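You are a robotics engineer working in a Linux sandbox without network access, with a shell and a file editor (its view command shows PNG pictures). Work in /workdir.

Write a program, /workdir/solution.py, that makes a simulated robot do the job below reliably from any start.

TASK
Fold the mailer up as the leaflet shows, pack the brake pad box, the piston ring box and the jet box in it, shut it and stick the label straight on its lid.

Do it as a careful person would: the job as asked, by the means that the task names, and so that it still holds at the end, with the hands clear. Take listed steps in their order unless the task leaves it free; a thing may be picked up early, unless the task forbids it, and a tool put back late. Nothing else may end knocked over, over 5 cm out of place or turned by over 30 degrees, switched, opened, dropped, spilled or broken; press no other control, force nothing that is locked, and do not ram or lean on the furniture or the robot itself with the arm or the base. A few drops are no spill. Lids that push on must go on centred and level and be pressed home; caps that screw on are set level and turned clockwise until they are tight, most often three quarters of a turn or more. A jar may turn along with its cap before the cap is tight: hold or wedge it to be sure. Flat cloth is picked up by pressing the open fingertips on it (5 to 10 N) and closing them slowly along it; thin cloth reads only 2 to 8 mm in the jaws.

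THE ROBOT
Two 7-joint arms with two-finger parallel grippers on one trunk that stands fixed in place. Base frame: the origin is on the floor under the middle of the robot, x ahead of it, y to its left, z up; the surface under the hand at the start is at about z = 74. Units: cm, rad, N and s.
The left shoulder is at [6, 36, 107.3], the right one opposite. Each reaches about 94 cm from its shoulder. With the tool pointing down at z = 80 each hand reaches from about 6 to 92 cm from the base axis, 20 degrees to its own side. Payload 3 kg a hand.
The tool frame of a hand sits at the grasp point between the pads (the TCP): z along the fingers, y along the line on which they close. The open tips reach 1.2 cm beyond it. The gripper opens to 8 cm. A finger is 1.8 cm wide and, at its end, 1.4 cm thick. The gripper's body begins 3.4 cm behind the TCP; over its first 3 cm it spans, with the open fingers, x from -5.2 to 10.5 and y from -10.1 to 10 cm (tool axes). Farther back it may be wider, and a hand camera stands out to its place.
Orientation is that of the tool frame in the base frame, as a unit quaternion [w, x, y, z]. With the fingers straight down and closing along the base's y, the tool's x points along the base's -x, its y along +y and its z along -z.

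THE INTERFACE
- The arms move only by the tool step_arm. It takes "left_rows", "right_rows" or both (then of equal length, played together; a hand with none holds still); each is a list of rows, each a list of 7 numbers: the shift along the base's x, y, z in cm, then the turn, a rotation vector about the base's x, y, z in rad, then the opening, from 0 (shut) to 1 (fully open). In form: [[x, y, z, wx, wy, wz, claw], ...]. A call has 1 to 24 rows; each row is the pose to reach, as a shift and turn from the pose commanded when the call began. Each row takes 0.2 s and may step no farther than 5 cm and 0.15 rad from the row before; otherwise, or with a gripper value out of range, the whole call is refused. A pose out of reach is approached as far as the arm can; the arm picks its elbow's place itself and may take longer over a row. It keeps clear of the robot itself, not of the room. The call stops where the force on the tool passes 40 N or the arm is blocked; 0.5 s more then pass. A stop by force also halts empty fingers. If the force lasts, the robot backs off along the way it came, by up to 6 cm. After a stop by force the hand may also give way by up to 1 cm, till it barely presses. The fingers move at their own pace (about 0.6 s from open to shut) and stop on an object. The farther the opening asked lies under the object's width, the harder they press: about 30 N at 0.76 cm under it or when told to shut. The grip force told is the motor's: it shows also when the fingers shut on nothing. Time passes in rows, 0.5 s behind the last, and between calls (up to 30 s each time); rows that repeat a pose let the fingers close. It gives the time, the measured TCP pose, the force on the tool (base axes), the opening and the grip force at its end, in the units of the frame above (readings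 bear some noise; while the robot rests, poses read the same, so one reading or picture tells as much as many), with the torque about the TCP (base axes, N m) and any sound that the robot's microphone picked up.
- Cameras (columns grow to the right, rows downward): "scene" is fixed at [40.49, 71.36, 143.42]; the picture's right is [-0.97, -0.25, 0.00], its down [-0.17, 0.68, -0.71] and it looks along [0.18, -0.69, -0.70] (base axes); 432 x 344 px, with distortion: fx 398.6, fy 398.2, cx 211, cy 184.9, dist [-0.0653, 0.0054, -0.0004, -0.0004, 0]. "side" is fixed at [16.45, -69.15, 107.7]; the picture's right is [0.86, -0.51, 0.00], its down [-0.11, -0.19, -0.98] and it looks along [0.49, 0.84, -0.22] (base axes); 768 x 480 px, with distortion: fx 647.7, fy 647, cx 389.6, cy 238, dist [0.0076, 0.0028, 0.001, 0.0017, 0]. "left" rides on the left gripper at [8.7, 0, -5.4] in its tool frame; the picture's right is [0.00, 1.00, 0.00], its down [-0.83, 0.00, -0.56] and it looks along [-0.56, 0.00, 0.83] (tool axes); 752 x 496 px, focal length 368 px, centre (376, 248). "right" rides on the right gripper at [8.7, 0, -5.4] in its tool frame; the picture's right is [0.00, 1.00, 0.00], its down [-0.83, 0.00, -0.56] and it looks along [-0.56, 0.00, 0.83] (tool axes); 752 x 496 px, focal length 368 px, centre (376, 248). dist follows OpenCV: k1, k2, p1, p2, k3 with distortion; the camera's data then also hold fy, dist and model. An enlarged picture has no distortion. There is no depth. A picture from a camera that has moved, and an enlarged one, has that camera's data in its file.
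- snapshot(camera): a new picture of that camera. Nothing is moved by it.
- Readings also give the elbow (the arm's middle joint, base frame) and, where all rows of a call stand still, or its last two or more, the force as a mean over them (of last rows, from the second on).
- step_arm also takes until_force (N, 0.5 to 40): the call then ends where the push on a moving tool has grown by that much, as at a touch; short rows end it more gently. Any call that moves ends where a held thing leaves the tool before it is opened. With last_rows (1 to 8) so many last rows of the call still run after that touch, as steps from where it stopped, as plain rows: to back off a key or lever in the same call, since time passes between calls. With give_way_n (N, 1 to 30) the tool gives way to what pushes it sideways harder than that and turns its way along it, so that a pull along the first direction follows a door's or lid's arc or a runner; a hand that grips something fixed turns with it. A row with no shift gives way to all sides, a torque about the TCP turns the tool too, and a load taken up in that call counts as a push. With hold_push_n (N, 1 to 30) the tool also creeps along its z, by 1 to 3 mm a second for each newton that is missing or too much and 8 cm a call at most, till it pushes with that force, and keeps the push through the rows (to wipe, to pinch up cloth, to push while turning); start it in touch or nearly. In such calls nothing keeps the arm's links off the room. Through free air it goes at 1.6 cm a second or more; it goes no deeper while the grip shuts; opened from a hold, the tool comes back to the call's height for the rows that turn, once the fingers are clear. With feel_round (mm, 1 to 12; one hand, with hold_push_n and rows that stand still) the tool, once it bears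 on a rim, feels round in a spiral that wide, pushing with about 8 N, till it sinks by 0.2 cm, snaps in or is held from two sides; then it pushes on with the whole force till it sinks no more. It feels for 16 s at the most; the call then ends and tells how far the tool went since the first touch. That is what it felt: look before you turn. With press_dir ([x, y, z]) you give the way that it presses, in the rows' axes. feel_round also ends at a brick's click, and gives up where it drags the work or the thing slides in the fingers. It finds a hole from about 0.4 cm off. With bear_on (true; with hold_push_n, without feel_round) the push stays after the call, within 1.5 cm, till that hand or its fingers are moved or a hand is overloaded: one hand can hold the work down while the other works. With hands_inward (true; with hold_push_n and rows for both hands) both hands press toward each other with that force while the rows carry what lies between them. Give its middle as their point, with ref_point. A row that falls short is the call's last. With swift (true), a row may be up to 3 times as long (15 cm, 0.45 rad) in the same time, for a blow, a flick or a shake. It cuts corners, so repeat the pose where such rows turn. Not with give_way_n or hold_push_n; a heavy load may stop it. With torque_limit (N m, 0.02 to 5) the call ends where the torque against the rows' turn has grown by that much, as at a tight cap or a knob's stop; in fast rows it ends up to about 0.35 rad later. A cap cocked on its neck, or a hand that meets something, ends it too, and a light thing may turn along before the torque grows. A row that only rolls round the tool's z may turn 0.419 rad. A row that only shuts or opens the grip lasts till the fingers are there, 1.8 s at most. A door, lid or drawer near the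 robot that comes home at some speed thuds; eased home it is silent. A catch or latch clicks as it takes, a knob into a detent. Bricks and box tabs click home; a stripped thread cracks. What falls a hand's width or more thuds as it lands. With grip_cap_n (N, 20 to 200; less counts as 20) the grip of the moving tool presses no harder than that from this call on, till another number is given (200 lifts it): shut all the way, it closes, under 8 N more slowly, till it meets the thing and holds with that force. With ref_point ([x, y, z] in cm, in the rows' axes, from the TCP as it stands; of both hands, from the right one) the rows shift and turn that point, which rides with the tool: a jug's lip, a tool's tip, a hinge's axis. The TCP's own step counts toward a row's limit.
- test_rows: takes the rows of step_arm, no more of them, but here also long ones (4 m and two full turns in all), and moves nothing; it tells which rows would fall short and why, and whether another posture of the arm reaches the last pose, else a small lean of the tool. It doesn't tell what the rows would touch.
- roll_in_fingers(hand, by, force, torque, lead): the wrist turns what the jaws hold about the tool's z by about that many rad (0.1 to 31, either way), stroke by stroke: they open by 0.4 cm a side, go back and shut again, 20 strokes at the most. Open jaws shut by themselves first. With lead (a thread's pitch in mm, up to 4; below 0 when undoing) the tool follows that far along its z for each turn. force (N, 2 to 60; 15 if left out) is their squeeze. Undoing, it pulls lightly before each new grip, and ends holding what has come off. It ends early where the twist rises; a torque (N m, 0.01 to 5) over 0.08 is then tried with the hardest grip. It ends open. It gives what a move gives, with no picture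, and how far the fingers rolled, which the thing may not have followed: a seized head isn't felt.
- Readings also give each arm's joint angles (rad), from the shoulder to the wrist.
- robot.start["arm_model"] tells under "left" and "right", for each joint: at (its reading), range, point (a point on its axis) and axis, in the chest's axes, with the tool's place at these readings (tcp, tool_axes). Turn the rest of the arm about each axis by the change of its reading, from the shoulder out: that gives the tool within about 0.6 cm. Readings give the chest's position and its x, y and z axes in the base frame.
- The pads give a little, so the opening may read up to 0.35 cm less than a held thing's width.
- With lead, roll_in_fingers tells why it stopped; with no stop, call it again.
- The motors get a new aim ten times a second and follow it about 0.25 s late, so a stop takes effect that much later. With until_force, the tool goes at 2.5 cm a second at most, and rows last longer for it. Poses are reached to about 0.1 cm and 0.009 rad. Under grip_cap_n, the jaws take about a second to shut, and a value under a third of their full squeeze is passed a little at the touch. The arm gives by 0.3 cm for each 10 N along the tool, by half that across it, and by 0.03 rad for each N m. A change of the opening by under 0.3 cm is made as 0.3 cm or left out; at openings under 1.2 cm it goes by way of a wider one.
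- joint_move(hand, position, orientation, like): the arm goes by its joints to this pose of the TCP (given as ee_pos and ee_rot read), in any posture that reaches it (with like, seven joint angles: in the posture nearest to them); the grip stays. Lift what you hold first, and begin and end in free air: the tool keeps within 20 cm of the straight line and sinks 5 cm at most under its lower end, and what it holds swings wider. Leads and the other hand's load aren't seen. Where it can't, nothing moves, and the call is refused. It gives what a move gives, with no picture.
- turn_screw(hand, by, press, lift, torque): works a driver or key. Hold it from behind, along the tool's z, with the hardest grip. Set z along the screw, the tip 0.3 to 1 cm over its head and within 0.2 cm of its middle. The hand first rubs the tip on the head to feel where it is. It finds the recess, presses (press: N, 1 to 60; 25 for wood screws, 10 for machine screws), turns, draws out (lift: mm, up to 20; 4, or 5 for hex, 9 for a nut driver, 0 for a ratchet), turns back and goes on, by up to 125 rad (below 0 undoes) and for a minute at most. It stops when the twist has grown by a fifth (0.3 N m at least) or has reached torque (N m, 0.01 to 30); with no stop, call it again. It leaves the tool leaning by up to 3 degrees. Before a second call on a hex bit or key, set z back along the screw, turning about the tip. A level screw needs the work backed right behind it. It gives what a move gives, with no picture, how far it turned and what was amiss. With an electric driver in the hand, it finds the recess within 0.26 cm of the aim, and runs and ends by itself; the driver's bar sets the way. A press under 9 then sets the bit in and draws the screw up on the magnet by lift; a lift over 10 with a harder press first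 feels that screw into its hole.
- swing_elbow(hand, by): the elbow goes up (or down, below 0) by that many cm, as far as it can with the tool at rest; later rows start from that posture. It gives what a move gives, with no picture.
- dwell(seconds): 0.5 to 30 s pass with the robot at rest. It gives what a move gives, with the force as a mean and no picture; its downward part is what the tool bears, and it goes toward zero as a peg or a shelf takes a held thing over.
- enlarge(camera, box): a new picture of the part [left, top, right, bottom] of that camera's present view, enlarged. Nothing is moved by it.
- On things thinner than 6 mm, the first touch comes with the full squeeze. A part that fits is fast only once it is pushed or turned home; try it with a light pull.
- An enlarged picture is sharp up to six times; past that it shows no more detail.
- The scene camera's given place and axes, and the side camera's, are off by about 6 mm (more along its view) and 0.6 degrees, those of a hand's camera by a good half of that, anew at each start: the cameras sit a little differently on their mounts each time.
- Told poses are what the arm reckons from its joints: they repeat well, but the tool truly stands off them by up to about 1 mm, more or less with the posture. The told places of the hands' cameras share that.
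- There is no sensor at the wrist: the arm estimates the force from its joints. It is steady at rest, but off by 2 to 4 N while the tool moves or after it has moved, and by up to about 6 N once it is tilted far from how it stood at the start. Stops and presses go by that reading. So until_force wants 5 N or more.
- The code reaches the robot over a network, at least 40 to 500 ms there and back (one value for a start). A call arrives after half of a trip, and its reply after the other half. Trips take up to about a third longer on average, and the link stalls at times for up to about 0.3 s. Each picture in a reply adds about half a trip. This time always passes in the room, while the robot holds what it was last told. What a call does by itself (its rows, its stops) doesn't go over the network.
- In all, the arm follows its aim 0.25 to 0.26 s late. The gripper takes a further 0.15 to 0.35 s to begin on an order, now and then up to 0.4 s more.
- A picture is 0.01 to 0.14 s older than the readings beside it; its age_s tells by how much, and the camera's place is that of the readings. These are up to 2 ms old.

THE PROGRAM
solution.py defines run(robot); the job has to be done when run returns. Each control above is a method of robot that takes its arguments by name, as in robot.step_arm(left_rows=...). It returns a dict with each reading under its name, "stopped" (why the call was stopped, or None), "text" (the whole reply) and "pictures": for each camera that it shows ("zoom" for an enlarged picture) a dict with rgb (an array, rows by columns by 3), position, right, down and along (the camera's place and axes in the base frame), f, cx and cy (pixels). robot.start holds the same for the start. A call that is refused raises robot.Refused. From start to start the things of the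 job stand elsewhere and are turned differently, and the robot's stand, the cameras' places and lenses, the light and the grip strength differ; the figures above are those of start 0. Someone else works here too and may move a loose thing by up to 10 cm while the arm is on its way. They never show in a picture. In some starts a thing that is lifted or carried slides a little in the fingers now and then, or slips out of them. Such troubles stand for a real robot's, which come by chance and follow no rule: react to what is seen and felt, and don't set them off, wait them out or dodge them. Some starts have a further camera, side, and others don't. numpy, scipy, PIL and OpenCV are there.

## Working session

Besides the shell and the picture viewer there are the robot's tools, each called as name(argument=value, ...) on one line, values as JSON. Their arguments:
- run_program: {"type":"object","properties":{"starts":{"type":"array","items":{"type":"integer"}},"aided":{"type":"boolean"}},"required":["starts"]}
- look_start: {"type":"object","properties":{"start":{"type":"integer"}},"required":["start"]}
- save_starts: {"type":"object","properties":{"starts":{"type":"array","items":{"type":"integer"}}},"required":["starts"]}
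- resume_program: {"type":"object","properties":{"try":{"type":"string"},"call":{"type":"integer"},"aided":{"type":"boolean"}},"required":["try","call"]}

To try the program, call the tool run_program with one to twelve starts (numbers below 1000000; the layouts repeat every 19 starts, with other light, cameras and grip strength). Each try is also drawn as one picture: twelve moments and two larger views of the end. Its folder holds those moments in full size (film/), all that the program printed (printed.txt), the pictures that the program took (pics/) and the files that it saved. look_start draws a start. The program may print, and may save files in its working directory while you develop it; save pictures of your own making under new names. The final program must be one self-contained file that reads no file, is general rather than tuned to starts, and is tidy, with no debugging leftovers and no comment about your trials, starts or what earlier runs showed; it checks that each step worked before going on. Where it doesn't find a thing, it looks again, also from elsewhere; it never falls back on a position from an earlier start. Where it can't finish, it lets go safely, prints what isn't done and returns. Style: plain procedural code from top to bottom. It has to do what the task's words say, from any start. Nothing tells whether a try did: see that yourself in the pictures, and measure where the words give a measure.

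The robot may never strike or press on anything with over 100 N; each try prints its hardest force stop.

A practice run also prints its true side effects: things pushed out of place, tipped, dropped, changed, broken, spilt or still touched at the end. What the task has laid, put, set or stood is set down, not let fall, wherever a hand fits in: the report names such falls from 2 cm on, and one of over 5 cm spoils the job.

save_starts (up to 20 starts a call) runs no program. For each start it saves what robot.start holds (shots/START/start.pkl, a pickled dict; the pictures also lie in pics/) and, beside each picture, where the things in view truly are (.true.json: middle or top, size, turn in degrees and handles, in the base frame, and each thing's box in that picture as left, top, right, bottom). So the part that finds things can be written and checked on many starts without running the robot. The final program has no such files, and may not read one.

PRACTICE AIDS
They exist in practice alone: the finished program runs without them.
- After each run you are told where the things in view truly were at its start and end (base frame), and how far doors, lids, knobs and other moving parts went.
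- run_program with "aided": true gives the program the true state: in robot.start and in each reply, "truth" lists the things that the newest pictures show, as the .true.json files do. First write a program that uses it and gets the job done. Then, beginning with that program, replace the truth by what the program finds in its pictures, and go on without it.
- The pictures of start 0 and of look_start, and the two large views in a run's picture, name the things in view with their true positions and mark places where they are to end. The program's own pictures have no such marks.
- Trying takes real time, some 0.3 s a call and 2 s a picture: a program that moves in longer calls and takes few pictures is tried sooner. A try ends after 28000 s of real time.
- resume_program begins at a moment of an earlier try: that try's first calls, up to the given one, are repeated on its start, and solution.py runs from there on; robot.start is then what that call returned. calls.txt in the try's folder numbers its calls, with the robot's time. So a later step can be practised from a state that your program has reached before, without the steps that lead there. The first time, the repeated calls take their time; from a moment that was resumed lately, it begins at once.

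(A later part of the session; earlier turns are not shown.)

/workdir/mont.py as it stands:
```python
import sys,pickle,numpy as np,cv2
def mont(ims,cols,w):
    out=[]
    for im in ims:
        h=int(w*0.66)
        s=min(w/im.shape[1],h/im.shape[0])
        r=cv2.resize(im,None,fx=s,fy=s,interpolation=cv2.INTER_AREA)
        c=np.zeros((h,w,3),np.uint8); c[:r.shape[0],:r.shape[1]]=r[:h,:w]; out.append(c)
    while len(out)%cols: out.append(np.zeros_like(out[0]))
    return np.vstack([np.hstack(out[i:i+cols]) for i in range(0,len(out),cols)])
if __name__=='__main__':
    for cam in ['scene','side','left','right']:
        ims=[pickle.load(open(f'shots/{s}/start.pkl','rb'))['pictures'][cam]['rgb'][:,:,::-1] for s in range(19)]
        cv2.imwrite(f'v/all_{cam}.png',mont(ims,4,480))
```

run_program(starts=[133,134,135,136,137,138,139,140,141,142], aided=false)

```text
start 133: the program ran to its end; ended at 1124 s after 440 calls; force stops 1, the hardest at 40 N; side effects: none; picture: runs/107_start133/film.png
truly, at the start (base frame, cm): mailer middle [49.4, 1.0, 74.1], turned -87.0 degrees; brake pad box middle [58.8, 34.4, 74.9], turned -2.0 degrees; mailer inside top [49.8, 1.0, 74.3], turned -87.0 degrees; piston ring box middle [67.0, 32.9, 74.8], turned -112.0 degrees; jet box middle [69.6, 21.7, 74.8], turned -85.0 degrees; label middle [71.1, -24.0, 81.5], turned -107.0 degrees; mailer right wall top middle [50.3, -16.3, 74.1], turned to 0.0 degrees (shut 90.0, open 0.0); mailer right outer wall middle [50.1, -12.4, 74.1], turned to 0.0 degrees (shut 90.0, open 0.0); mailer right inner wall middle [50.6, -20.1, 74.1], turned to 0.0 degrees (shut 90.0, open 0.0); mailer right back ear middle [59.6, -10.7, 74.1], turned to 0.0 degrees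 (shut 90.0, open 0.0); mailer left inner wall middle [48.2, 22.0, 74.1], turned to 0.0 degrees (shut 90.0, open 0.0); mailer left wall top middle [48.4, 18.2, 74.1], turned to 0.0 degrees (shut 90.0, open 0.0); mailer right front ear middle [40.5, -11.8, 74.1], turned to -0.0 degrees (shut 90.0, open 0.0); mailer left back ear middle [58.3, 13.7, 74.1], turned to 0.0 degrees (shut 90.0, open 0.0); mailer right lid wing middle [69.3, -9.3, 74.1], turned to 0.0 degrees (shut 90.0, open 0.0); mailer left outer wall middle [48.6, 14.3, 74.1], turned to 0.0 degrees (shut 90.0, open 0.0)
truly, at the end (base frame, cm): mailer middle [46.8, 6.1, 74.1], turned -91.0 degrees; brake pad box middle [46.8, 10.4, 75.2], turned 87.0 degrees; mailer inside top [47.2, 6.1, 74.3], turned -91.0 degrees; piston ring box middle [49.1, 2.2, 75.1], turned -93.0 degrees; jet box middle [44.2, 3.4, 75.1], turned -2.0 degrees; label middle [46.8, 3.9, 81.2], turned -91.0 degrees; mailer right wall top middle [46.6, -3.4, 81.3], turned to 88.8 degrees (shut 90.0, open 0.0); mailer left wall top middle [47.0, 15.7, 81.3], turned to 88.5 degrees (shut 90.0, open 0.0); mailer right outer wall middle [46.6, -3.7, 77.7], turned to 89.6 degrees (shut 90.0, open 0.0); mailer left outer wall middle [47.0, 16.0, 77.7], turned to 89.6 degrees (shut 90.0, open 0.0); mailer left lid wing middle [47.1, 14.5, 78.4], turned to 97.5 degrees (shut 90.0, open 0.0); mailer right front ear middle [43.2, -3.3, 77.6], turned to 89.7 degrees (shut 90.0, open 0.0); mailer left front ear middle [43.5, 15.7, 77.6], turned to 90.0 degrees (shut 90.0, open 0.0); mailer right lid wing middle [46.8, -2.0, 78.4], turned to 103.1 degrees (shut 90.0, open 0.0); mailer right inner wall middle [46.6, -3.0, 77.8], turned to 90.6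 degrees (shut 90.0, open 0.0); mailer left inner wall middle [47.0, 15.3, 77.8], turned to 90.9 degrees (shut 90.0, open 0.0)
truly, parts that move: mailer right wall top turns from 90 (shut) to 0 (open) degrees: 0 at the start, -0.3 to 97.8 on the way, 88.8 at the end; mailer right outer wall turns from 90 (shut) to 0 (open) degrees: 0 at the start, -0.2 to 90.9 on the way, 89.6 at the end; mailer right inner wall turns from 90 (shut) to 0 (open) degrees: 0 at the start, 0 to 109.8 on the way, 90.6 at the end; mailer right back ear turns from 90 (shut) to 0 (open) degrees: 0 at the start, 0 to 172 on the way, 89.6 at the end; mailer left inner wall turns from 90 (shut) to 0 (open) degrees: 0 at the start, 0 to 108.6 on the way, 90.9 at the end; mailer left wall top turns from 90 (shut) to 0 (open) degrees: 0 at the start, -0.3 to 99.2 on the way, 88.5 at the end; mailer right front ear turns from 90 (shut) to 0 (open) degrees: -0 at the start, -38.6 to 172 on the way, 89.7 at the end; mailer left back ear turns from 90 (shut) to 0 (open) degrees: 0 at the start, 0 to 172 on the way, 90 at the end
The mailer is folded, packed, shut and labelled.

start 134: the program ran to its end; ended at 1058 s after 438 calls; force stops 0; side effects: none; picture: runs/107_start134/film.png
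truly, at the start (base frame, cm): mailer middle [47.1, -10.4, 74.1], turned -109.0 degrees; brake pad box middle [66.4, 17.8, 74.9], turned 38.0 degrees; mailer inside top [47.5, -10.5, 74.3], turned -109.0 degrees; piston ring box middle [81.3, 20.3, 74.8], turned -135.0 degrees; jet box middle [65.6, 5.7, 74.8], turned -105.0 degrees; label middle [64.3, -39.0, 81.5], turned -89.0 degrees; mailer right back ear middle [52.2, -25.1, 74.1], turned to 0.0 degrees (shut 90.0, open 0.0); mailer right lid wing middle [61.6, -27.4, 74.1], turned to 0.0 degrees (shut 90.0, open 0.0); mailer right outer wall middle [42.8, -23.0, 74.1], turned to 0.0 degrees (shut 90.0, open 0.0); mailer right wall top middle [41.5, -26.7, 74.1], turned to 0.0 degrees (shut 90.0, open 0.0); mailer back wall middle [56.3, -13.5, 74.1], turned to -0.0 degrees (shut 90.0, open 0.0); mailer right inner wall middle [40.2, -30.3, 74.1], turned to 0.0 degrees (shut 90.0, open 0.0); mailer lid middle [65.3, -16.7, 74.1], turned to -0.0 degrees (shut 90.0, open 0.0); label feeder middle [68.3, -38.9, 77.7], turned -89.0 degrees; mailer left inner wall middle [54.0, 9.6, 74.1], turned to 0.0 degrees (shut 90.0, open 0.0); mailer left wall top middle [52.8, 6.0, 74.1], turned to 0.0 degrees (shut 90.0, open 0.0)
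truly, at the end (base frame, cm): mailer middle [46.6, -1.8, 74.1], turned -92.0 degrees; brake pad box middle [46.9, 1.7, 75.2], turned 88.0 degrees; mailer inside top [47.0, -1.8, 74.3], turned -92.0 degrees; piston ring box middle [49.0, -5.5, 75.1], turned -94.0 degrees; jet box middle [44.0, -5.0, 75.1], turned -3.0 degrees; label middle [46.6, -4.1, 81.2], turned -92.0 degrees; mailer left wall top middle [46.9, 7.7, 81.3], turned to 88.9 degrees (shut 90.0, open 0.0); mailer right wall top middle [46.4, -11.3, 81.3], turned to 89.0 degrees (shut 90.0, open 0.0); mailer left outer wall middle [46.9, 8.0, 77.7], turned to 89.6 degrees (shut 90.0, open 0.0); mailer right outer wall middle [46.3, -11.7, 77.7], turned to 89.6 degrees (shut 90.0, open 0.0); mailer left lid wing middle [47.0, 6.5, 78.4], turned to 97.4 degrees (shut 90.0, open 0.0); mailer left front ear middle [43.5, 7.8, 77.6], turned to 90.0 degrees (shut 90.0, open 0.0); mailer right front ear middle [42.9, -11.2, 77.6], turned to 89.7 degrees (shut 90.0, open 0.0); mailer left inner wall middle [46.9, 7.3, 77.8], turned to 90.5 degrees (shut 90.0, open 0.0); mailer right lid wing middle [46.5, -9.9, 78.4], turned to 103.0 degrees (shut 90.0, open 0.0); mailer right inner wall middle [46.4, -11.0, 77.8], turned to 90.5 degrees (shut 90.0, open 0.0)
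truly, parts that move: mailer right back ear turns from 90 (shut) to 0 (open) degrees: 0 at the start, 0 to 172 on the way, 89.6 at the end; mailer right lid wing turns from 90 (shut) to 0 (open) degrees: 0 at the start, -5.2 to 172 on the way, 103 at the end; mailer right outer wall turns from 90 (shut) to 0 (open) degrees: 0 at the start, -1.4 to 90.5 on the way, 89.6 at the end; mailer right wall top turns from 90 (shut) to 0 (open) degrees: 0 at the start, -0.3 to 98.6 on the way, 89 at the end; mailer back wall turns from 90 (shut) to 0 (open) degrees: -0 at the start, -0 to 134 on the way, 90.7 at the end; mailer right inner wall turns from 90 (shut) to 0 (open) degrees: 0 at the start, 0 to 110.3 on the way, 90.5 at the end; mailer lid turns from 90 (shut) to 0 (open) degrees: -0 at the start, -7.9 to 91.5 on the way, 91.5 at the end; mailer left inner wall turns from 90 (shut) to 0 (open) degrees: 0 at the start, 0 to 110.1 on the way, 90.5 at the end
The mailer is folded, packed, shut and labelled.

start 135: the program ran to its end; ended at 1124 s after 443 calls; force stops 0; side effects: none; picture: runs/107_start135/film.png
truly, at the start (base frame, cm): mailer middle [42.6, 0.1, 74.1], turned -99.0 degrees; brake pad box middle [62.2, 26.0, 74.9], turned -91.0 degrees; mailer inside top [43.0, 0.0, 74.3], turned -99.0 degrees; piston ring box middle [72.3, 24.8, 74.8], turned -158.0 degrees; jet box middle [70.1, 15.6, 74.8], turned -112.0 degrees; label middle [63.6, -29.5, 81.5], turned -84.0 degrees; mailer right lid wing middle [59.7, -14.3, 74.1], turned to 0.0 degrees (shut 90.0, open 0.0); mailer right back ear middle [50.0, -13.6, 74.1], turned to 0.0 degrees (shut 90.0, open 0.0); label feeder middle [67.6, -29.1, 77.7], turned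 -84.0 degrees; mailer lid middle [61.6, -3.1, 74.1], turned to -0.0 degrees (shut 90.0, open 0.0); mailer back wall middle [52.2, -1.5, 74.1], turned to -0.0 degrees (shut 90.0, open 0.0); mailer right outer wall middle [40.4, -13.2, 74.1], turned to 0.0 degrees (shut 90.0, open 0.0); mailer right wall top middle [39.8, -17.0, 74.1], turned to 0.0 degrees (shut 90.0, open 0.0); mailer right inner wall middle [39.1, -20.8, 74.1], turned to 0.0 degrees (shut 90.0, open 0.0); mailer tuck flap middle [70.6, -4.5, 74.1], turned to -0.0 degrees (shut 90.0, open 0.0); mailer left inner wall middle [46.0, 20.9, 74.1], turned to 0.0 degrees (shut 90.0, open 0.0)
truly, at the end (base frame, cm): mailer middle [46.8, 0.6, 74.1], turned -91.0 degrees; brake pad box middle [46.9, 4.4, 75.2], turned -91.0 degrees; mailer inside top [47.2, 0.6, 74.3], turned -91.0 degrees; piston ring box middle [48.9, -3.2, 75.1], turned -92.0 degrees; jet box middle [43.9, -2.6, 75.1], turned -2.0 degrees; label middle [46.6, -1.5, 81.2], turned -91.0 degrees; mailer right wall top middle [46.6, -8.9, 81.3], turned to 89.2 degrees (shut 90.0, open 0.0); mailer left wall top middle [46.9, 10.1, 81.3], turned to 87.6 degrees (shut 90.0, open 0.0); mailer right outer wall middle [46.6, -9.2, 77.7], turned to 89.6 degrees (shut 90.0, open 0.0); mailer left outer wall middle [46.9, 10.5, 77.7], turned to 89.6 degrees (shut 90.0, open 0.0); mailer right front ear middle [43.2, -8.8, 77.6], turned to 89.8 degrees (shut 90.0, open 0.0); mailer right lid wing middle [46.8, -7.5, 78.4], turned to 103.0 degrees (shut 90.0, open 0.0); mailer right inner wall middle [46.6, -8.5, 77.8], turned to 90.2 degrees (shut 90.0, open 0.0); mailer left lid wing middle [47.1, 8.9, 78.4], turned to 97.9 degrees (shut 90.0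, open 0.0); mailer left front ear middle [43.5, 10.2, 77.6], turned to 90.0 degrees (shut 90.0, open 0.0); mailer left inner wall middle [46.9, 9.7, 77.8], turned to 91.8 degrees (shut 90.0, open 0.0)
truly, parts that move: mailer right lid wing turns from 90 (shut) to 0 (open) degrees: 0 at the start, -5.6 to 172 on the way, 103 at the end; mailer right back ear turns from 90 (shut) to 0 (open) degrees: 0 at the start, 0 to 172 on the way, 89.7 at the end; mailer lid turns from 90 (shut) to 0 (open) degrees: -0 at the start, -8 to 91.5 on the way, 91.5 at the end; mailer back wall turns from 90 (shut) to 0 (open) degrees: -0 at the start, -0 to 132.9 on the way, 90.7 at the end; mailer right outer wall turns from 90 (shut) to 0 (open) degrees: 0 at the start, -1 to 90.5 on the way, 89.6 at the end; mailer right wall top turns from 90 (shut) to 0 (open) degrees: 0 at the start, -0.3 to 99 on the way, 89.2 at the end; mailer right inner wall turns from 90 (shut) to 0 (open) degrees: 0 at the start, 0 to 109.9 on the way, 90.2 at the end; mailer tuck flap turns from 90 (shut) to 0 (open) degrees: -0 at the start, -0.7 to 114.4 on the way, 88.1 at the end
The mailer is folded, packed, shut and labelled.

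start 136: the program ran to its end; ended at 1086 s after 439 calls; force stops 0; side effects: none; picture: runs/107_start136/film.png
truly, at the start (base frame, cm): mailer middle [48.6, -11.8, 74.1], turned -72.0 degrees; brake pad box middle [54.6, 18.9, 74.9], turned -107.0 degrees; mailer inside top [49.0, -11.7, 74.3], turned -72.0 degrees; piston ring box middle [74.1, 15.2, 74.8], turned 80.0 degrees; jet box middle [64.2, 17.4, 74.8], turned 9.0 degrees; label middle [60.6, -40.9, 81.5], turned -61.0 degrees; label feeder middle [64.2, -38.9, 77.7], turned -61.0 degrees; mailer right back ear middle [61.6, -20.5, 74.2], turned to 0.0 degrees (shut 90.0, open 0.0); mailer right wall top middle [54.1, -28.3, 74.2], turned to -0.0 degrees (shut 90.0, open 0.0); mailer right outer wall middle [52.8, -24.6, 74.1], turned to 0.0 degrees (shut 90.0, open 0.0); mailer right inner wall middle [55.3, -31.9, 74.1], turned to -0.0 degrees (shut 90.0, open 0.0); mailer right lid wing middle [70.5, -16.6, 74.2], turned to 0.0 degrees (shut 90.0, open 0.0); mailer right front ear middle [43.4, -26.5, 74.1], turned to -0.0 degrees (shut 90.0, open 0.0); mailer back wall middle [57.8, -8.8, 74.2], turned to 0.0 degrees (shut 90.0, open 0.0); mailer lid middle [66.9, -5.8, 74.2], turned to -0.0 degrees (shut 90.0, open 0.0); mailer front wall middle [39.4, -14.9, 74.1], turned to 0.0 degrees (shut 90.0, open 0.0)
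truly, at the end (base frame, cm): mailer middle [46.4, -1.8, 74.1], turned -92.0 degrees; brake pad box middle [46.4, 2.0, 75.2], turned -93.0 degrees; mailer inside top [46.8, -1.8, 74.3], turned -92.0 degrees; piston ring box middle [48.7, -5.7, 75.1], turned 85.0 degrees; jet box middle [43.6, -4.6, 75.1], turned -4.0 degrees; label middle [46.4, -3.9, 81.2], turned -92.0 degrees; mailer left wall top middle [46.7, 7.7, 81.3], turned to 88.8 degrees (shut 90.0, open 0.0); mailer right wall top middle [46.1, -11.3, 81.3], turned to 88.1 degrees (shut 90.0, open 0.0); mailer left outer wall middle [46.7, 8.0, 77.7], turned to 89.6 degrees (shut 90.0, open 0.0); mailer right outer wall middle [46.1, -11.7, 77.7], turned to 89.6 degrees (shut 90.0, open 0.0); mailer left lid wing middle [46.8, 6.5, 78.4], turned to 98.8 degrees (shut 90.0, open 0.0); mailer left front ear middle [43.3, 7.8, 77.6], turned to 90.0 degrees (shut 90.0, open 0.0); mailer right front ear middle [42.7, -11.2, 77.6], turned to 89.8 degrees (shut 90.0, open 0.0); mailer left inner wall middle [46.7, 7.3, 77.8], turned to 90.6 degrees (shut 90.0, open 0.0); mailer right inner wall middle [46.1, -10.9, 77.8], turned to 91.3 degrees (shut 90.0, open 0.0); mailer right lid wing middle [46.3, -9.9, 78.4], turned to 103.1 degrees (shut 90.0, open 0.0)
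truly, parts that move: mailer right back ear turns from 90 (shut) to 0 (open) degrees: 0 at the start, 0 to 172 on the way, 89.7 at the end; mailer right wall top turns from 90 (shut) to 0 (open) degrees: -0 at the start, -0.3 to 98.1 on the way, 88.1 at the end; mailer right outer wall turns from 90 (shut) to 0 (open) degrees: 0 at the start, -0.9 to 90.6 on the way, 89.6 at the end; mailer right inner wall turns from 90 (shut) to 0 (open) degrees: -0 at the start, -0 to 109.5 on the way, 91.3 at the end; mailer right lid wing turns from 90 (shut) to 0 (open) degrees: 0 at the start, -5 to 172 on the way, 103.1 at the end; mailer right front ear turns from 90 (shut) to 0 (open) degrees: -0 at the start, -36.1 to 172 on the way, 89.8 at the end; mailer back wall turns from 90 (shut) to 0 (open) degrees: 0 at the start, 0 to 132.9 on the way, 90.7 at the end; mailer lid turns from 90 (shut) to 0 (open) degrees: -0 at the start, -7.5 to 91.5 on the way, 91.5 at the end
The mailer is folded, packed, shut and labelled.

start 137: the program ran to its end; ended at 1115 s after 450 calls; force stops 0; side effects: none; picture: runs/107_start137/film.png
truly, at the start (base frame, cm): mailer middle [45.8, 4.1, 74.1], turned -92.0 degrees; brake pad box middle [60.4, 34.5, 74.9], turned -105.0 degrees; mailer inside top [46.2, 4.1, 74.3], turned -92.0 degrees; piston ring box middle [71.7, 23.6, 74.8], turned 62.0 degrees; jet box middle [59.4, 24.1, 74.8], turned -101.0 degrees; label middle [63.5, -21.7, 81.5], turned -92.0 degrees; label feeder middle [67.6, -21.9, 77.7], turned -92.0 degrees; mailer left inner wall middle [46.5, 25.2, 74.1], turned to 0.0 degrees (shut 90.0, open 0.0); mailer left wall top middle [46.3, 21.4, 74.1], turned to 0.0 degrees (shut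 90.0, open 0.0); mailer right lid wing middle [64.7, -7.9, 74.1], turned to 0.0 degrees (shut 90.0, open 0.0); mailer right back ear middle [55.0, -8.5, 74.1], turned to 0.0 degrees (shut 90.0, open 0.0); mailer left outer wall middle [46.2, 17.5, 74.1], turned to 0.0 degrees (shut 90.0, open 0.0); mailer right wall top middle [45.3, -13.2, 74.1], turned to 0.0 degrees (shut 90.0, open 0.0); mailer right inner wall middle [45.1, -17.0, 74.1], turned to 0.0 degrees (shut 90.0, open 0.0); mailer left front ear middle [36.6, 16.6, 74.1], turned to -0.0 degrees (shut 90.0, open 0.0); mailer right outer wall middle [45.4, -9.3, 74.1], turned to 0.0 degrees (shut 90.0, open 0.0)
truly, at the end (base frame, cm): mailer middle [46.6, 8.1, 74.1], turned -92.0 degrees; brake pad box middle [46.8, 12.2, 75.2], turned -94.0 degrees; mailer inside top [47.0, 8.1, 74.3], turned -92.0 degrees; piston ring box middle [48.6, 4.6, 75.1], turned 85.0 degrees; jet box middle [43.7, 5.5, 75.1], turned -3.0 degrees; label middle [45.9, 6.3, 81.2], turned -92.0 degrees; mailer right wall top middle [46.3, -1.4, 81.3], turned to 88.8 degrees (shut 90.0, open 0.0); mailer left wall top middle [46.8, 17.7, 81.3], turned to 89.0 degrees (shut 90.0, open 0.0); mailer right outer wall middle [46.3, -1.7, 77.7], turned to 89.6 degrees (shut 90.0, open 0.0); mailer left outer wall middle [46.9, 18.0, 77.7], turned to 89.6 degrees (shut 90.0, open 0.0); mailer right front ear middle [42.9, -1.3, 77.6], turned to 89.9 degrees (shut 90.0, open 0.0); mailer right lid wing middle [46.5, 0.0, 78.4], turned to 103.1 degrees (shut 90.0, open 0.0); mailer right inner wall middle [46.3, -1.0, 77.8], turned to 90.6 degrees (shut 90.0, open 0.0); mailer left lid wing middle [46.9, 16.5, 78.4], turned to 97.9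 degrees (shut 90.0, open 0.0); mailer left front ear middle [43.4, 17.7, 77.6], turned to 90.0 degrees (shut 90.0, open 0.0); mailer left inner wall middle [46.8, 17.3, 77.8], turned to 90.4 degrees (shut 90.0, open 0.0)
truly, parts that move: mailer left inner wall turns from 90 (shut) to 0 (open) degrees: 0 at the start, 0 to 110.5 on the way, 90.4 at the end; mailer left wall top turns from 90 (shut) to 0 (open) degrees: 0 at the start, -0.3 to 99.1 on the way, 89 at the end; mailer right lid wing turns from 90 (shut) to 0 (open) degrees: 0 at the start, -5.3 to 172 on the way, 103.1 at the end; mailer right back ear turns from 90 (shut) to 0 (open) degrees: 0 at the start, 0 to 172 on the way, 89.6 at the end; mailer left outer wall turns from 90 (shut) to 0 (open) degrees: 0 at the start, -0.3 to 90.6 on the way, 89.6 at the end; mailer right wall top turns from 90 (shut) to 0 (open) degrees: 0 at the start, -0.3 to 98.7 on the way, 88.8 at the end; mailer right inner wall turns from 90 (shut) to 0 (open) degrees: 0 at the start, 0 to 106.3 on the way, 90.6 at the end; mailer left front ear turns from 90 (shut) to 0 (open) degrees: -0 at the start, -44 to 172 on the way, 90 at the end
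The mailer is folded, packed, shut and labelled.

start 138: the program ran to its end; ended at 977 s after 439 calls; force stops 0; side effects: none; picture: runs/107_start138/film.png
truly, at the start (base frame, cm): mailer middle [46.9, -9.7, 74.1], turned -107.0 degrees; brake pad box middle [67.9, 14.3, 74.9], turned 109.0 degrees; mailer inside top [47.3, -9.8, 74.3], turned -107.0 degrees; piston ring box middle [78.2, 11.7, 74.8], turned 150.0 degrees; jet box middle [51.7, 18.8, 74.8], turned -130.0 degrees; label middle [72.9, -38.5, 81.5], turned -90.0 degrees; mailer left inner wall middle [53.1, 10.5, 74.1], turned to 0.0 degrees (shut 90.0, open 0.0); mailer left wall top middle [52.0, 6.8, 74.1], turned to 0.0 degrees (shut 90.0, open 0.0); mailer right lid wing middle [62.0, -26.2, 74.1], turned to 0.0 degrees (shut 90.0, open 0.0); mailer right back ear middle [52.5, -24.2, 74.1], turned to 0.0 degrees (shut 90.0, open 0.0); mailer left outer wall middle [50.8, 3.1, 74.1], turned to 0.0 degrees (shut 90.0, open 0.0); mailer left front ear middle [41.3, 4.8, 74.1], turned to -0.0 degrees (shut 90.0, open 0.0); mailer right inner wall middle [40.7, -29.9, 74.1], turned to 0.0 degrees (shut 90.0, open 0.0); mailer right wall top middle [41.9, -26.2, 74.1], turned to 0.0 degrees (shut 90.0, open 0.0); label feeder middle [76.9, -38.5, 77.7], turned -90.0 degrees; mailer right outer wall middle [43.0, -22.5, 74.1], turned to 0.0 degrees (shut 90.0, open 0.0)
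truly, at the end (base frame, cm): mailer middle [46.5, -2.2, 74.1], turned -92.0 degrees; brake pad box middle [46.4, 2.0, 75.2], turned 88.0 degrees; mailer inside top [46.9, -2.2, 74.3], turned -92.0 degrees; piston ring box middle [48.8, -5.6, 75.1], turned 176.0 degrees; jet box middle [43.6, -4.8, 75.1], turned -2.0 degrees; label middle [46.5, -3.9, 81.2], turned -92.0 degrees; mailer right wall top middle [46.2, -11.7, 81.3], turned to 89.1 degrees (shut 90.0, open 0.0); mailer left wall top middle [46.8, 7.3, 81.3], turned to 88.9 degrees (shut 90.0, open 0.0); mailer right outer wall middle [46.2, -12.0, 77.7], turned to 89.6 degrees (shut 90.0, open 0.0); mailer left outer wall middle [46.8, 7.7, 77.7], turned to 89.6 degrees (shut 90.0, open 0.0); mailer right front ear middle [42.8, -11.6, 77.6], turned to 89.6 degrees (shut 90.0, open 0.0); mailer right lid wing middle [46.4, -10.3, 78.4], turned to 103.0 degrees (shut 90.0, open 0.0); mailer right inner wall middle [46.2, -11.3, 77.8], turned to 90.3 degrees (shut 90.0, open 0.0); mailer left lid wing middle [46.9, 6.1, 78.4], turned to 98.2 degrees (shut 90.0, open 0.0); mailer left front ear middle [43.3, 7.4, 77.6], turned to 90.0 degrees (shut 90.0, open 0.0); mailer left inner wall middle [46.7, 6.9, 77.8], turned to 90.6 degrees (shut 90.0, open 0.0)
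truly, parts that move: mailer left inner wall turns from 90 (shut) to 0 (open) degrees: 0 at the start, 0 to 109.2 on the way, 90.6 at the end; mailer left wall top turns from 90 (shut) to 0 (open) degrees: 0 at the start, -0.3 to 99 on the way, 88.9 at the end; mailer right lid wing turns from 90 (shut) to 0 (open) degrees: 0 at the start, -5.3 to 172 on the way, 103 at the end; mailer right back ear turns from 90 (shut) to 0 (open) degrees: 0 at the start, 0 to 172 on the way, 89.6 at the end; mailer left outer wall turns from 90 (shut) to 0 (open) degrees: 0 at the start, -1.2 to 90.6 on the way, 89.6 at the end; mailer left front ear turns from 90 (shut) to 0 (open) degrees: -0 at the start, -48.9 to 172 on the way, 90 at the end; mailer right inner wall turns from 90 (shut) to 0 (open) degrees: 0 at the start, 0 to 109.7 on the way, 90.3 at the end; mailer right wall top turns from 90 (shut) to 0 (open) degrees: 0 at the start, -0.3 to 99 on the way, 89.1 at the end
The mailer is folded, packed, shut and labelled.

start 139: the program ran to its end; ended at 1032 s after 456 calls; force stops 0; side effects: none; picture: runs/107_start139/film.png
truly, at the start (base frame, cm): mailer middle [48.4, 0.9, 74.1], turned -102.0 degrees; brake pad box middle [62.2, 22.8, 74.9], turned 179.0 degrees; mailer inside top [48.8, 0.8, 74.3], turned -102.0 degrees; piston ring box middle [72.0, 20.1, 74.8], turned 33.0 degrees; jet box middle [76.2, 30.4, 74.8], turned -9.0 degrees; label middle [59.6, -23.4, 81.5], turned -120.0 degrees; label feeder middle [63.1, -25.4, 77.7], turned -120.0 degrees; mailer right lid wing middle [65.0, -14.1, 74.1], turned to 0.0 degrees (shut 90.0, open 0.0); mailer leaflet middle [87.6, 2.0, 88.5], turned -90.0 degrees; mailer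 lid middle [67.2, -3.0, 74.1], turned to -0.0 degrees (shut 90.0, open 0.0); mailer tuck flap middle [76.2, -4.8, 74.1], turned to -0.0 degrees (shut 90.0, open 0.0); mailer right back ear middle [55.3, -13.0, 74.1], turned to 0.0 degrees (shut 90.0, open 0.0); mailer left inner wall middle [52.7, 21.6, 74.1], turned to 0.0 degrees (shut 90.0, open 0.0); mailer back wall middle [57.9, -1.0, 74.1], turned to -0.0 degrees (shut 90.0, open 0.0); mailer left wall top middle [51.9, 17.9, 74.1], turned to 0.0 degrees (shut 90.0, open 0.0); mailer left lid wing middle [69.6, 8.2, 74.1], turned to 0.0 degrees (shut 90.0, open 0.0)
truly, at the end (base frame, cm): mailer middle [46.3, 6.3, 74.1], turned -92.0 degrees; brake pad box middle [46.7, 10.1, 75.2], turned -96.0 degrees; mailer inside top [46.7, 6.3, 74.3], turned -92.0 degrees; piston ring box middle [48.7, 2.7, 75.1], turned 85.0 degrees; jet box middle [43.7, 3.6, 75.1], turned -2.0 degrees; label middle [46.4, 4.5, 81.2], turned -93.0 degrees; mailer right wall top middle [45.9, -3.2, 81.3], turned to 88.9 degrees (shut 90.0, open 0.0); mailer left wall top middle [46.7, 15.8, 81.3], turned to 89.1 degrees (shut 90.0, open 0.0); mailer right outer wall middle [45.9, -3.5, 77.7], turned to 89.6 degrees (shut 90.0, open 0.0); mailer left outer wall middle [46.7, 16.2, 77.7], turned to 89.6 degrees (shut 90.0, open 0.0); mailer right front ear middle [42.5, -3.0, 77.6], turned to 89.8 degrees (shut 90.0, open 0.0); mailer right lid wing middle [46.1, -1.8, 78.4], turned to 103.0 degrees (shut 90.0, open 0.0); mailer left lid wing middle [46.8, 14.7, 78.4], turned to 97.4 degrees (shut 90.0, open 0.0); mailer right inner wall middle [45.9, -2.8, 77.8], turned to 90.5 degrees (shut 90.0, open 0.0); mailer left front ear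 middle [43.3, 16.0, 77.6], turned to 89.9 degrees (shut 90.0, open 0.0); mailer left inner wall middle [46.7, 15.5, 77.8], turned to 90.3 degrees (shut 90.0, open 0.0)
truly, parts that move: mailer right lid wing turns from 90 (shut) to 0 (open) degrees: 0 at the start, -4.8 to 172 on the way, 103 at the end; mailer lid turns from 90 (shut) to 0 (open) degrees: -0 at the start, -7.3 to 91.5 on the way, 91.4 at the end; mailer tuck flap turns from 90 (shut) to 0 (open) degrees: -0 at the start, -0.8 to 114.2 on the way, 88.2 at the end; mailer right back ear turns from 90 (shut) to 0 (open) degrees: 0 at the start, 0 to 172 on the way, 89.6 at the end; mailer left inner wall turns from 90 (shut) to 0 (open) degrees: 0 at the start, 0 to 109.1 on the way, 90.3 at the end; mailer back wall turns from 90 (shut) to 0 (open) degrees: -0 at the start, -0 to 132.7 on the way, 90.8 at the end; mailer left wall top turns from 90 (shut) to 0 (open) degrees: 0 at the start, -0.3 to 99.3 on the way, 89.1 at the end; mailer left lid wing turns from 90 (shut) to 0 (open) degrees: 0 at the start, -6.8 to 164 on the way, 97.4 at the end
The mailer is folded, packed, shut and labelled.

start 140: the program ran to its end; ended at 1062 s after 463 calls; force stops 0; side effects: none; picture: runs/107_start140/film.png
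truly, at the start (base frame, cm): mailer middle [51.0, 3.2, 74.1], turned -100.0 degrees; brake pad box middle [71.4, 26.2, 74.9], turned 83.0 degrees; mailer inside top [51.4, 3.1, 74.3], turned -100.0 degrees; piston ring box middle [83.5, 27.6, 74.8], turned -4.0 degrees; jet box middle [71.8, 19.0, 74.8], turned -95.0 degrees; label middle [73.2, -24.6, 81.5], turned -99.0 degrees; mailer left inner wall middle [54.5, 24.0, 74.1], turned to 0.0 degrees (shut 90.0, open 0.0); mailer right lid wing middle [68.1, -11.2, 74.1], turned to 0.0 degrees (shut 90.0, open 0.0); mailer right back ear middle [58.4, -10.5, 74.1], turned to 0.0 degrees (shut 90.0, open 0.0); mailer left wall top middle [53.9, 20.3, 74.1], turned to 0.0 degrees (shut 90.0, open 0.0); label feeder middle [77.2, -25.2, 77.7], turned -99.0 degrees; mailer left outer wall middle [53.2, 16.4, 74.1], turned to 0.0 degrees (shut 90.0, open 0.0); mailer right wall top middle [48.1, -13.8, 74.1], turned to 0.0 degrees (shut 90.0, open 0.0); mailer right outer wall middle [48.7, -10.0, 74.1], turned to 0.0 degrees (shut 90.0, open 0.0); mailer lid middle [70.0, 0.0, 74.1], turned to -0.0 degrees (shut 90.0, open 0.0); mailer right inner wall middle [47.4, -17.6, 74.1], turned to 0.0 degrees (shut 90.0, open 0.0)
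truly, at the end (base frame, cm): mailer middle [49.9, 5.4, 74.1], turned -92.0 degrees; brake pad box middle [50.1, 9.5, 75.2], turned 83.0 degrees; mailer inside top [50.3, 5.4, 74.3], turned -92.0 degrees; piston ring box middle [52.4, 1.8, 75.1], turned -5.0 degrees; jet box middle [47.2, 2.8, 75.1], turned -4.0 degrees; label middle [49.9, 3.3, 81.2], turned -92.0 degrees; mailer left wall top middle [50.3, 14.9, 81.3], turned to 89.3 degrees (shut 90.0, open 0.0); mailer right wall top middle [49.6, -4.1, 81.3], turned to 88.5 degrees (shut 90.0, open 0.0); mailer left outer wall middle [50.3, 15.3, 77.7], turned to 89.6 degrees (shut 90.0, open 0.0); mailer right outer wall middle [49.6, -4.4, 77.7], turned to 89.6 degrees (shut 90.0, open 0.0); mailer left lid wing middle [50.4, 13.8, 78.4], turned to 98.0 degrees (shut 90.0, open 0.0); mailer right front ear middle [46.2, -3.9, 77.6], turned to 89.8 degrees (shut 90.0, open 0.0); mailer left front ear middle [46.8, 15.0, 77.6], turned to 90.0 degrees (shut 90.0, open 0.0); mailer right lid wing middle [49.8, -2.7, 78.4], turned to 103.0 degrees (shut 90.0, open 0.0); mailer left inner wall middle [50.2, 14.6, 77.8], turned to 90.1 degrees (shut 90.0, open 0.0); mailer right inner wall middle [49.6, -3.7, 77.8], turned to 90.9 degrees (shut 90.0, open 0.0)
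truly, parts that move: mailer left inner wall turns from 90 (shut) to 0 (open) degrees: 0 at the start, 0 to 105.5 on the way, 90.1 at the end; mailer right lid wing turns from 90 (shut) to 0 (open) degrees: 0 at the start, -4.5 to 172 on the way, 103 at the end; mailer right back ear turns from 90 (shut) to 0 (open) degrees: 0 at the start, 0 to 172 on the way, 89.6 at the end; mailer left wall top turns from 90 (shut) to 0 (open) degrees: 0 at the start, -0.3 to 99.2 on the way, 89.3 at the end; mailer left outer wall turns from 90 (shut) to 0 (open) degrees: 0 at the start, -0.2 to 90.6 on the way, 89.6 at the end; mailer right wall top turns from 90 (shut) to 0 (open) degrees: 0 at the start, -0.3 to 98.7 on the way, 88.5 at the end; mailer right outer wall turns from 90 (shut) to 0 (open) degrees: 0 at the start, -0.8 to 90.4 on the way, 89.6 at the end; mailer lid turns from 90 (shut) to 0 (open) degrees: -0 at the start, -7.2 to 91.5 on the way, 91.4 at the end
The mailer is folded, packed, shut and labelled.

start 141: the program ran to its end; ended at 1095 s after 473 calls; force stops 0; side effects: none; picture: runs/107_start141/film.png
truly, at the start (base frame, cm): mailer middle [45.6, -2.4, 74.1], turned -100.0 degrees; brake pad box middle [70.9, 18.4, 74.9], turned -85.0 degrees; mailer inside top [45.9, -2.5, 74.3], turned -100.0 degrees; piston ring box middle [78.8, 4.8, 74.8], turned 106.0 degrees; jet box middle [85.3, 19.2, 74.8], turned -116.0 degrees; label middle [68.5, -32.7, 81.5], turned -121.0 degrees; mailer right lid wing middle [62.6, -16.9, 74.1], turned to 0.0 degrees (shut 90.0, open 0.0); mailer right back ear middle [52.9, -16.1, 74.1], turned to 0.0 degrees (shut 90.0, open 0.0); label feeder middle [72.0, -34.8, 77.7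], turned -121.0 degrees; mailer lid middle [64.5, -5.7, 74.1], turned to -0.0 degrees (shut 90.0, open 0.0); mailer tuck flap middle [73.6, -7.3, 74.1], turned to -0.0 degrees (shut 90.0, open 0.0); mailer back wall middle [55.1, -4.0, 74.1], turned to -0.0 degrees (shut 90.0, open 0.0); mailer right outer wall middle [43.3, -15.6, 74.1], turned to 0.0 degrees (shut 90.0, open 0.0); mailer right wall top middle [42.6, -19.4, 74.1], turned to 0.0 degrees (shut 90.0, open 0.0); mailer right inner wall middle [41.9, -23.2, 74.1], turned to 0.0 degrees (shut 90.0, open 0.0); mailer left inner wall middle [49.2, 18.4, 74.1], turned to 0.0 degrees (shut 90.0, open 0.0)
truly, at the end (base frame, cm): mailer middle [46.5, -2.3, 74.1], turned -93.0 degrees; brake pad box middle [46.7, 2.1, 75.2], turned -94.0 degrees; mailer inside top [46.9, -2.3, 74.3], turned -93.0 degrees; piston ring box middle [48.7, -5.9, 75.1], turned 177.0 degrees; jet box middle [43.8, -5.0, 75.1], turned -3.0 degrees; label middle [45.9, -4.1, 81.2], turned -93.0 degrees; mailer right wall top middle [46.1, -11.8, 81.3], turned to 88.9 degrees (shut 90.0, open 0.0); mailer left wall top middle [46.9, 7.2, 81.3], turned to 88.6 degrees (shut 90.0, open 0.0); mailer right outer wall middle [46.1, -12.1, 77.7], turned to 89.6 degrees (shut 90.0, open 0.0); mailer left outer wall middle [47.0, 7.6, 77.7], turned to 89.6 degrees (shut 90.0, open 0.0); mailer right front ear middle [42.7, -11.6, 77.6], turned to 89.6 degrees (shut 90.0, open 0.0); mailer right lid wing middle [46.3, -10.4, 78.4], turned to 103.0 degrees (shut 90.0, open 0.0); mailer right inner wall middle [46.1, -11.4, 77.8], turned to 90.5 degrees (shut 90.0, open 0.0); mailer left lid wing middle [47.0, 6.1, 78.4], turned to 97.5 degrees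 (shut 90.0, open 0.0); mailer left front ear middle [43.5, 7.4, 77.6], turned to 90.0 degrees (shut 90.0, open 0.0); mailer left inner wall middle [46.9, 6.9, 77.8], turned to 90.8 degrees (shut 90.0, open 0.0)
truly, parts that move: mailer right lid wing turns from 90 (shut) to 0 (open) degrees: 0 at the start, -4.9 to 172 on the way, 103 at the end; mailer right back ear turns from 90 (shut) to 0 (open) degrees: 0 at the start, 0 to 172 on the way, 89.6 at the end; mailer lid turns from 90 (shut) to 0 (open) degrees: -0 at the start, -4.8 to 91.5 on the way, 91.5 at the end; mailer tuck flap turns from 90 (shut) to 0 (open) degrees: -0 at the start, -0.6 to 114.4 on the way, 88.1 at the end; mailer back wall turns from 90 (shut) to 0 (open) degrees: -0 at the start, -0 to 133.2 on the way, 90.7 at the end; mailer right outer wall turns from 90 (shut) to 0 (open) degrees: 0 at the start, -0.9 to 91 on the way, 89.6 at the end; mailer right wall top turns from 90 (shut) to 0 (open) degrees: 0 at the start, -0.3 to 96.7 on the way, 88.9 at the end; mailer right inner wall turns from 90 (shut) to 0 (open) degrees: 0 at the start, -0.1 to 104.3 on the way, 90.5 at the end
The mailer is folded, packed, shut and labelled.

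start 142: the program ran to its end; ended at 1053 s after 454 calls; force stops 0; side effects: none; picture: runs/107_start142/film.png
truly, at the start (base frame, cm): mailer middle [36.4, 14.7, 74.1], turned -100.0 degrees; brake pad box middle [54.9, 31.2, 74.9], turned -80.0 degrees; mailer inside top [36.8, 14.6, 74.3], turned -100.0 degrees; piston ring box middle [70.5, 35.0, 74.8], turned 149.0 degrees; jet box middle [69.9, 25.4, 74.8], turned 162.0 degrees; label middle [53.0, -18.6, 81.5], turned -111.0 degrees; mailer left inner wall middle [40.1, 35.5, 74.1], turned to 0.0 degrees (shut 90.0, open 0.0); mailer right lid wing middle [53.4, 0.2, 74.1], turned to 0.0 degrees (shut 90.0, open 0.0); mailer leaflet middle [82.4, 7.5, 88.5], turned -91.0 degrees; label feeder middle [56.7, -20.0, 77.7], turned -111.0 degrees; mailer left wall top middle [39.4, 31.7, 74.1], turned to 0.0 degrees (shut 90.0, open 0.0); mailer tuck flap middle [64.4, 9.8, 74.1], turned to -0.0 degrees (shut 90.0, open 0.0); mailer lid middle [55.4, 11.4, 74.1], turned to -0.0 degrees (shut 90.0, open 0.0); mailer left outer wall middle [38.8, 27.9, 74.1], turned to 0.0 degrees (shut 90.0, open 0.0); mailer left back ear middle [48.0, 25.1, 74.1], turned to 0.0 degrees (shut 90.0, open 0.0); mailer right back ear middle [43.7, 1.0, 74.1], turned to 0.0 degrees (shut 90.0, open 0.0)
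truly, at the end (base frame, cm): mailer middle [46.3, 11.3, 74.1], turned -93.0 degrees; brake pad box middle [46.6, 15.2, 75.2], turned -95.0 degrees; mailer inside top [46.7, 11.3, 74.3], turned -93.0 degrees; piston ring box middle [48.5, 7.2, 75.1], turned 173.0 degrees; jet box middle [43.7, 8.5, 75.1], turned 174.0 degrees; label middle [46.3, 9.4, 81.2], turned -93.0 degrees; mailer right wall top middle [45.8, 1.8, 81.3], turned to 88.0 degrees (shut 90.0, open 0.0); mailer left wall top middle [46.8, 20.8, 81.3], turned to 89.4 degrees (shut 90.0, open 0.0); label feeder middle [56.7, -20.0, 77.7], turned -111.0 degrees; mailer right outer wall middle [45.8, 1.4, 77.7], turned to 89.6 degrees (shut 90.0, open 0.0); mailer left outer wall middle [46.9, 21.1, 77.7], turned to 89.6 degrees (shut 90.0, open 0.0); mailer left lid wing middle [46.9, 19.6, 78.4], turned to 97.9 degrees (shut 90.0, open 0.0); mailer right front ear middle [42.4, 2.0, 77.6], turned to 89.9 degrees (shut 90.0, open 0.0); mailer left front ear middle [43.4, 20.9, 77.6], turned to 89.9 degrees (shut 90.0, open 0.0); mailer right lid wing middle [46.1, 3.2, 78.4], turned to 103.0 degrees (shut 90.0, open 0.0); mailer right inner wall middle [45.9, 2.1, 77.8], turned to 91.4 degrees (shut 90.0, open 0.0)
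truly, parts that move: mailer left inner wall turns from 90 (shut) to 0 (open) degrees: 0 at the start, 0 to 109.9 on the way, 90.1 at the end; mailer right lid wing turns from 90 (shut) to 0 (open) degrees: 0 at the start, 0 to 172 on the way, 103 at the end; mailer left wall top turns from 90 (shut) to 0 (open) degrees: 0 at the start, -0.3 to 99.2 on the way, 89.4 at the end; mailer tuck flap turns from 90 (shut) to 0 (open) degrees: -0 at the start, -0.9 to 114.4 on the way, 88.2 at the end; mailer lid turns from 90 (shut) to 0 (open) degrees: -0 at the start, -7.6 to 91.5 on the way, 91.5 at the end; mailer left outer wall turns from 90 (shut) to 0 (open) degrees: 0 at the start, -0.7 to 90.6 on the way, 89.6 at the end; mailer left back ear turns from 90 (shut) to 0 (open) degrees: 0 at the start, 0 to 172 on the way, 89.9 at the end; mailer right back ear turns from 90 (shut) to 0 (open) degrees: 0 at the start, 0 to 172 on the way, 89.6 at the end
The mailer is folded, packed, shut and labelled.
```

```bash
cd /workdir && cat endpics.py && python3 endpics.py 107 && cmp solution.py bak/final_107.py && echo same; ls runs/107_start133 runs/107_start133/film
```

```text
import sys,glob; sys.path.insert(0,'/workdir')
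from mont import *
ims=[]
for d in sorted(glob.glob('runs/%s_start*'%sys.argv[1])):
    f=sorted(glob.glob(d+'/pics/*_left.png'))[-1]
    im=cv2.imread(f)[20:330,150:620].copy(); cv2.putText(im,d[9:],(5,25),0,0.9,(0,255,255),2); ims.append(im)
cv2.imwrite('v/a.png',mont(ims,4,400))
same
runs/107_start133:
calls.txt
film
film.png
pics
printed.txt
solution.py

runs/107_start133/film:
00_0s.png
01_40s.png
02_74s.png
03_118s.png
04_194s.png
05_274s.png
06_386s.png
07_534s.png
08_737s.png
09_864s.png
10_1009s.png
11_1124s.png
```

View /workdir/v/a.png

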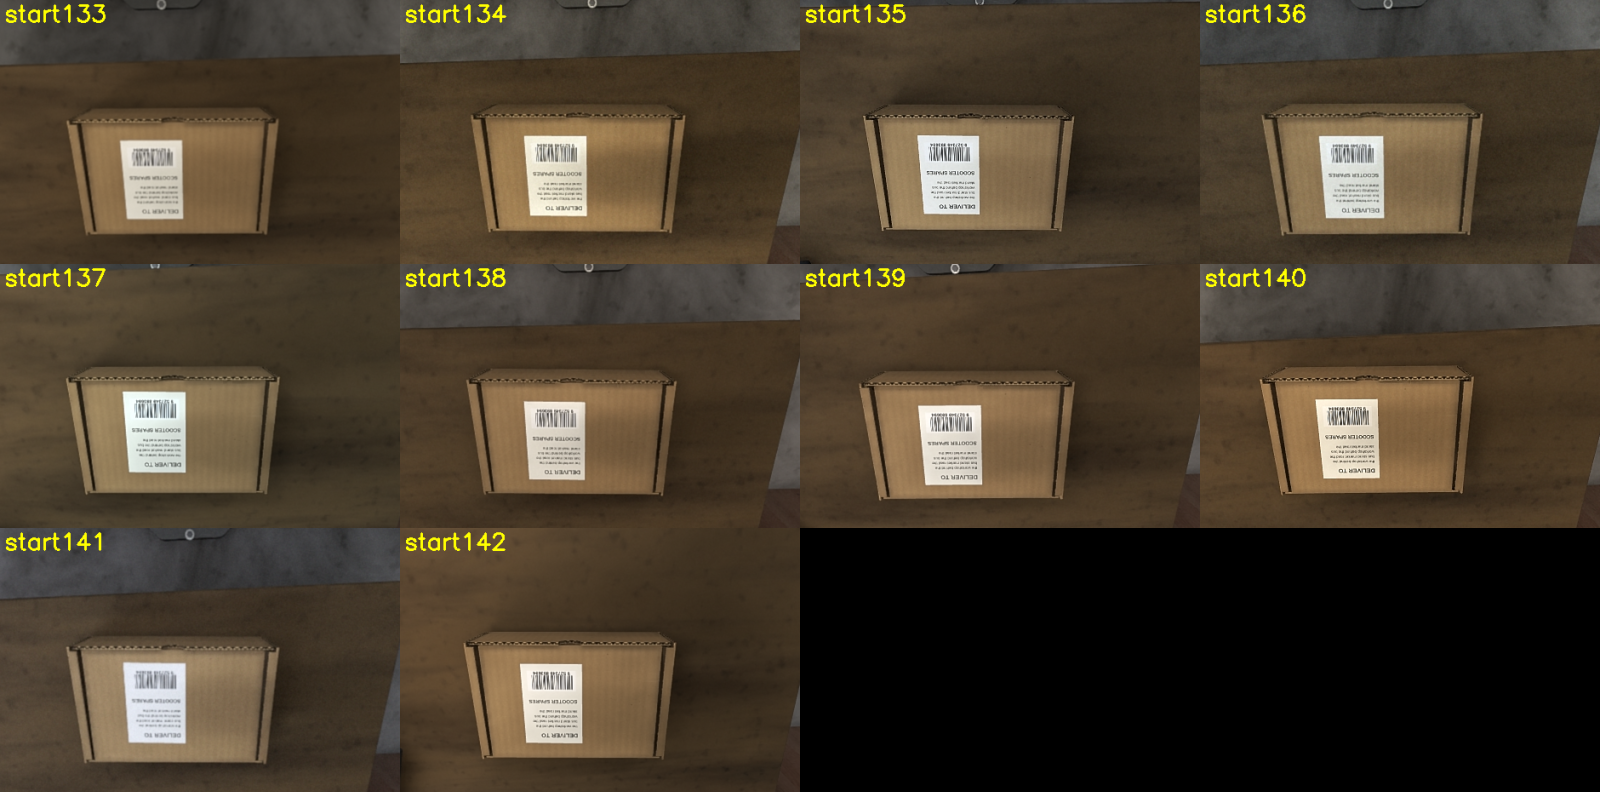

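```bash
cd /workdir && head -5 runs/107_start133/calls.txt; for d in runs/107_start*; do echo "== $d"; grep -i -E "thud|held thing|slip|crack|blocked|40 N|refus" $d/calls.txt | cut -c1-220 | head -8; done; cut -d' ' -f1-12 runs/107_start133/calls.txt | sed -E 's/[-0-9.]+/N/g' | sort | uniq -c | sort -rn | head -20
```

```text
1 1.2 s dwell
2 3.3 s step_arm
3 3.7 s snapshot
4 4.3 s snapshot
5 8.0 s step_arm
== runs/107_start133
== runs/107_start134
== runs/107_start135
== runs/107_start136
== runs/107_start137
== runs/107_start138
== runs/107_start139
== runs/107_start140
== runs/107_start141
== runs/107_start142
    378 N N s step_arm
     38 N N s snapshot
     19 N N s dwell
      5 N N s joint_move
```

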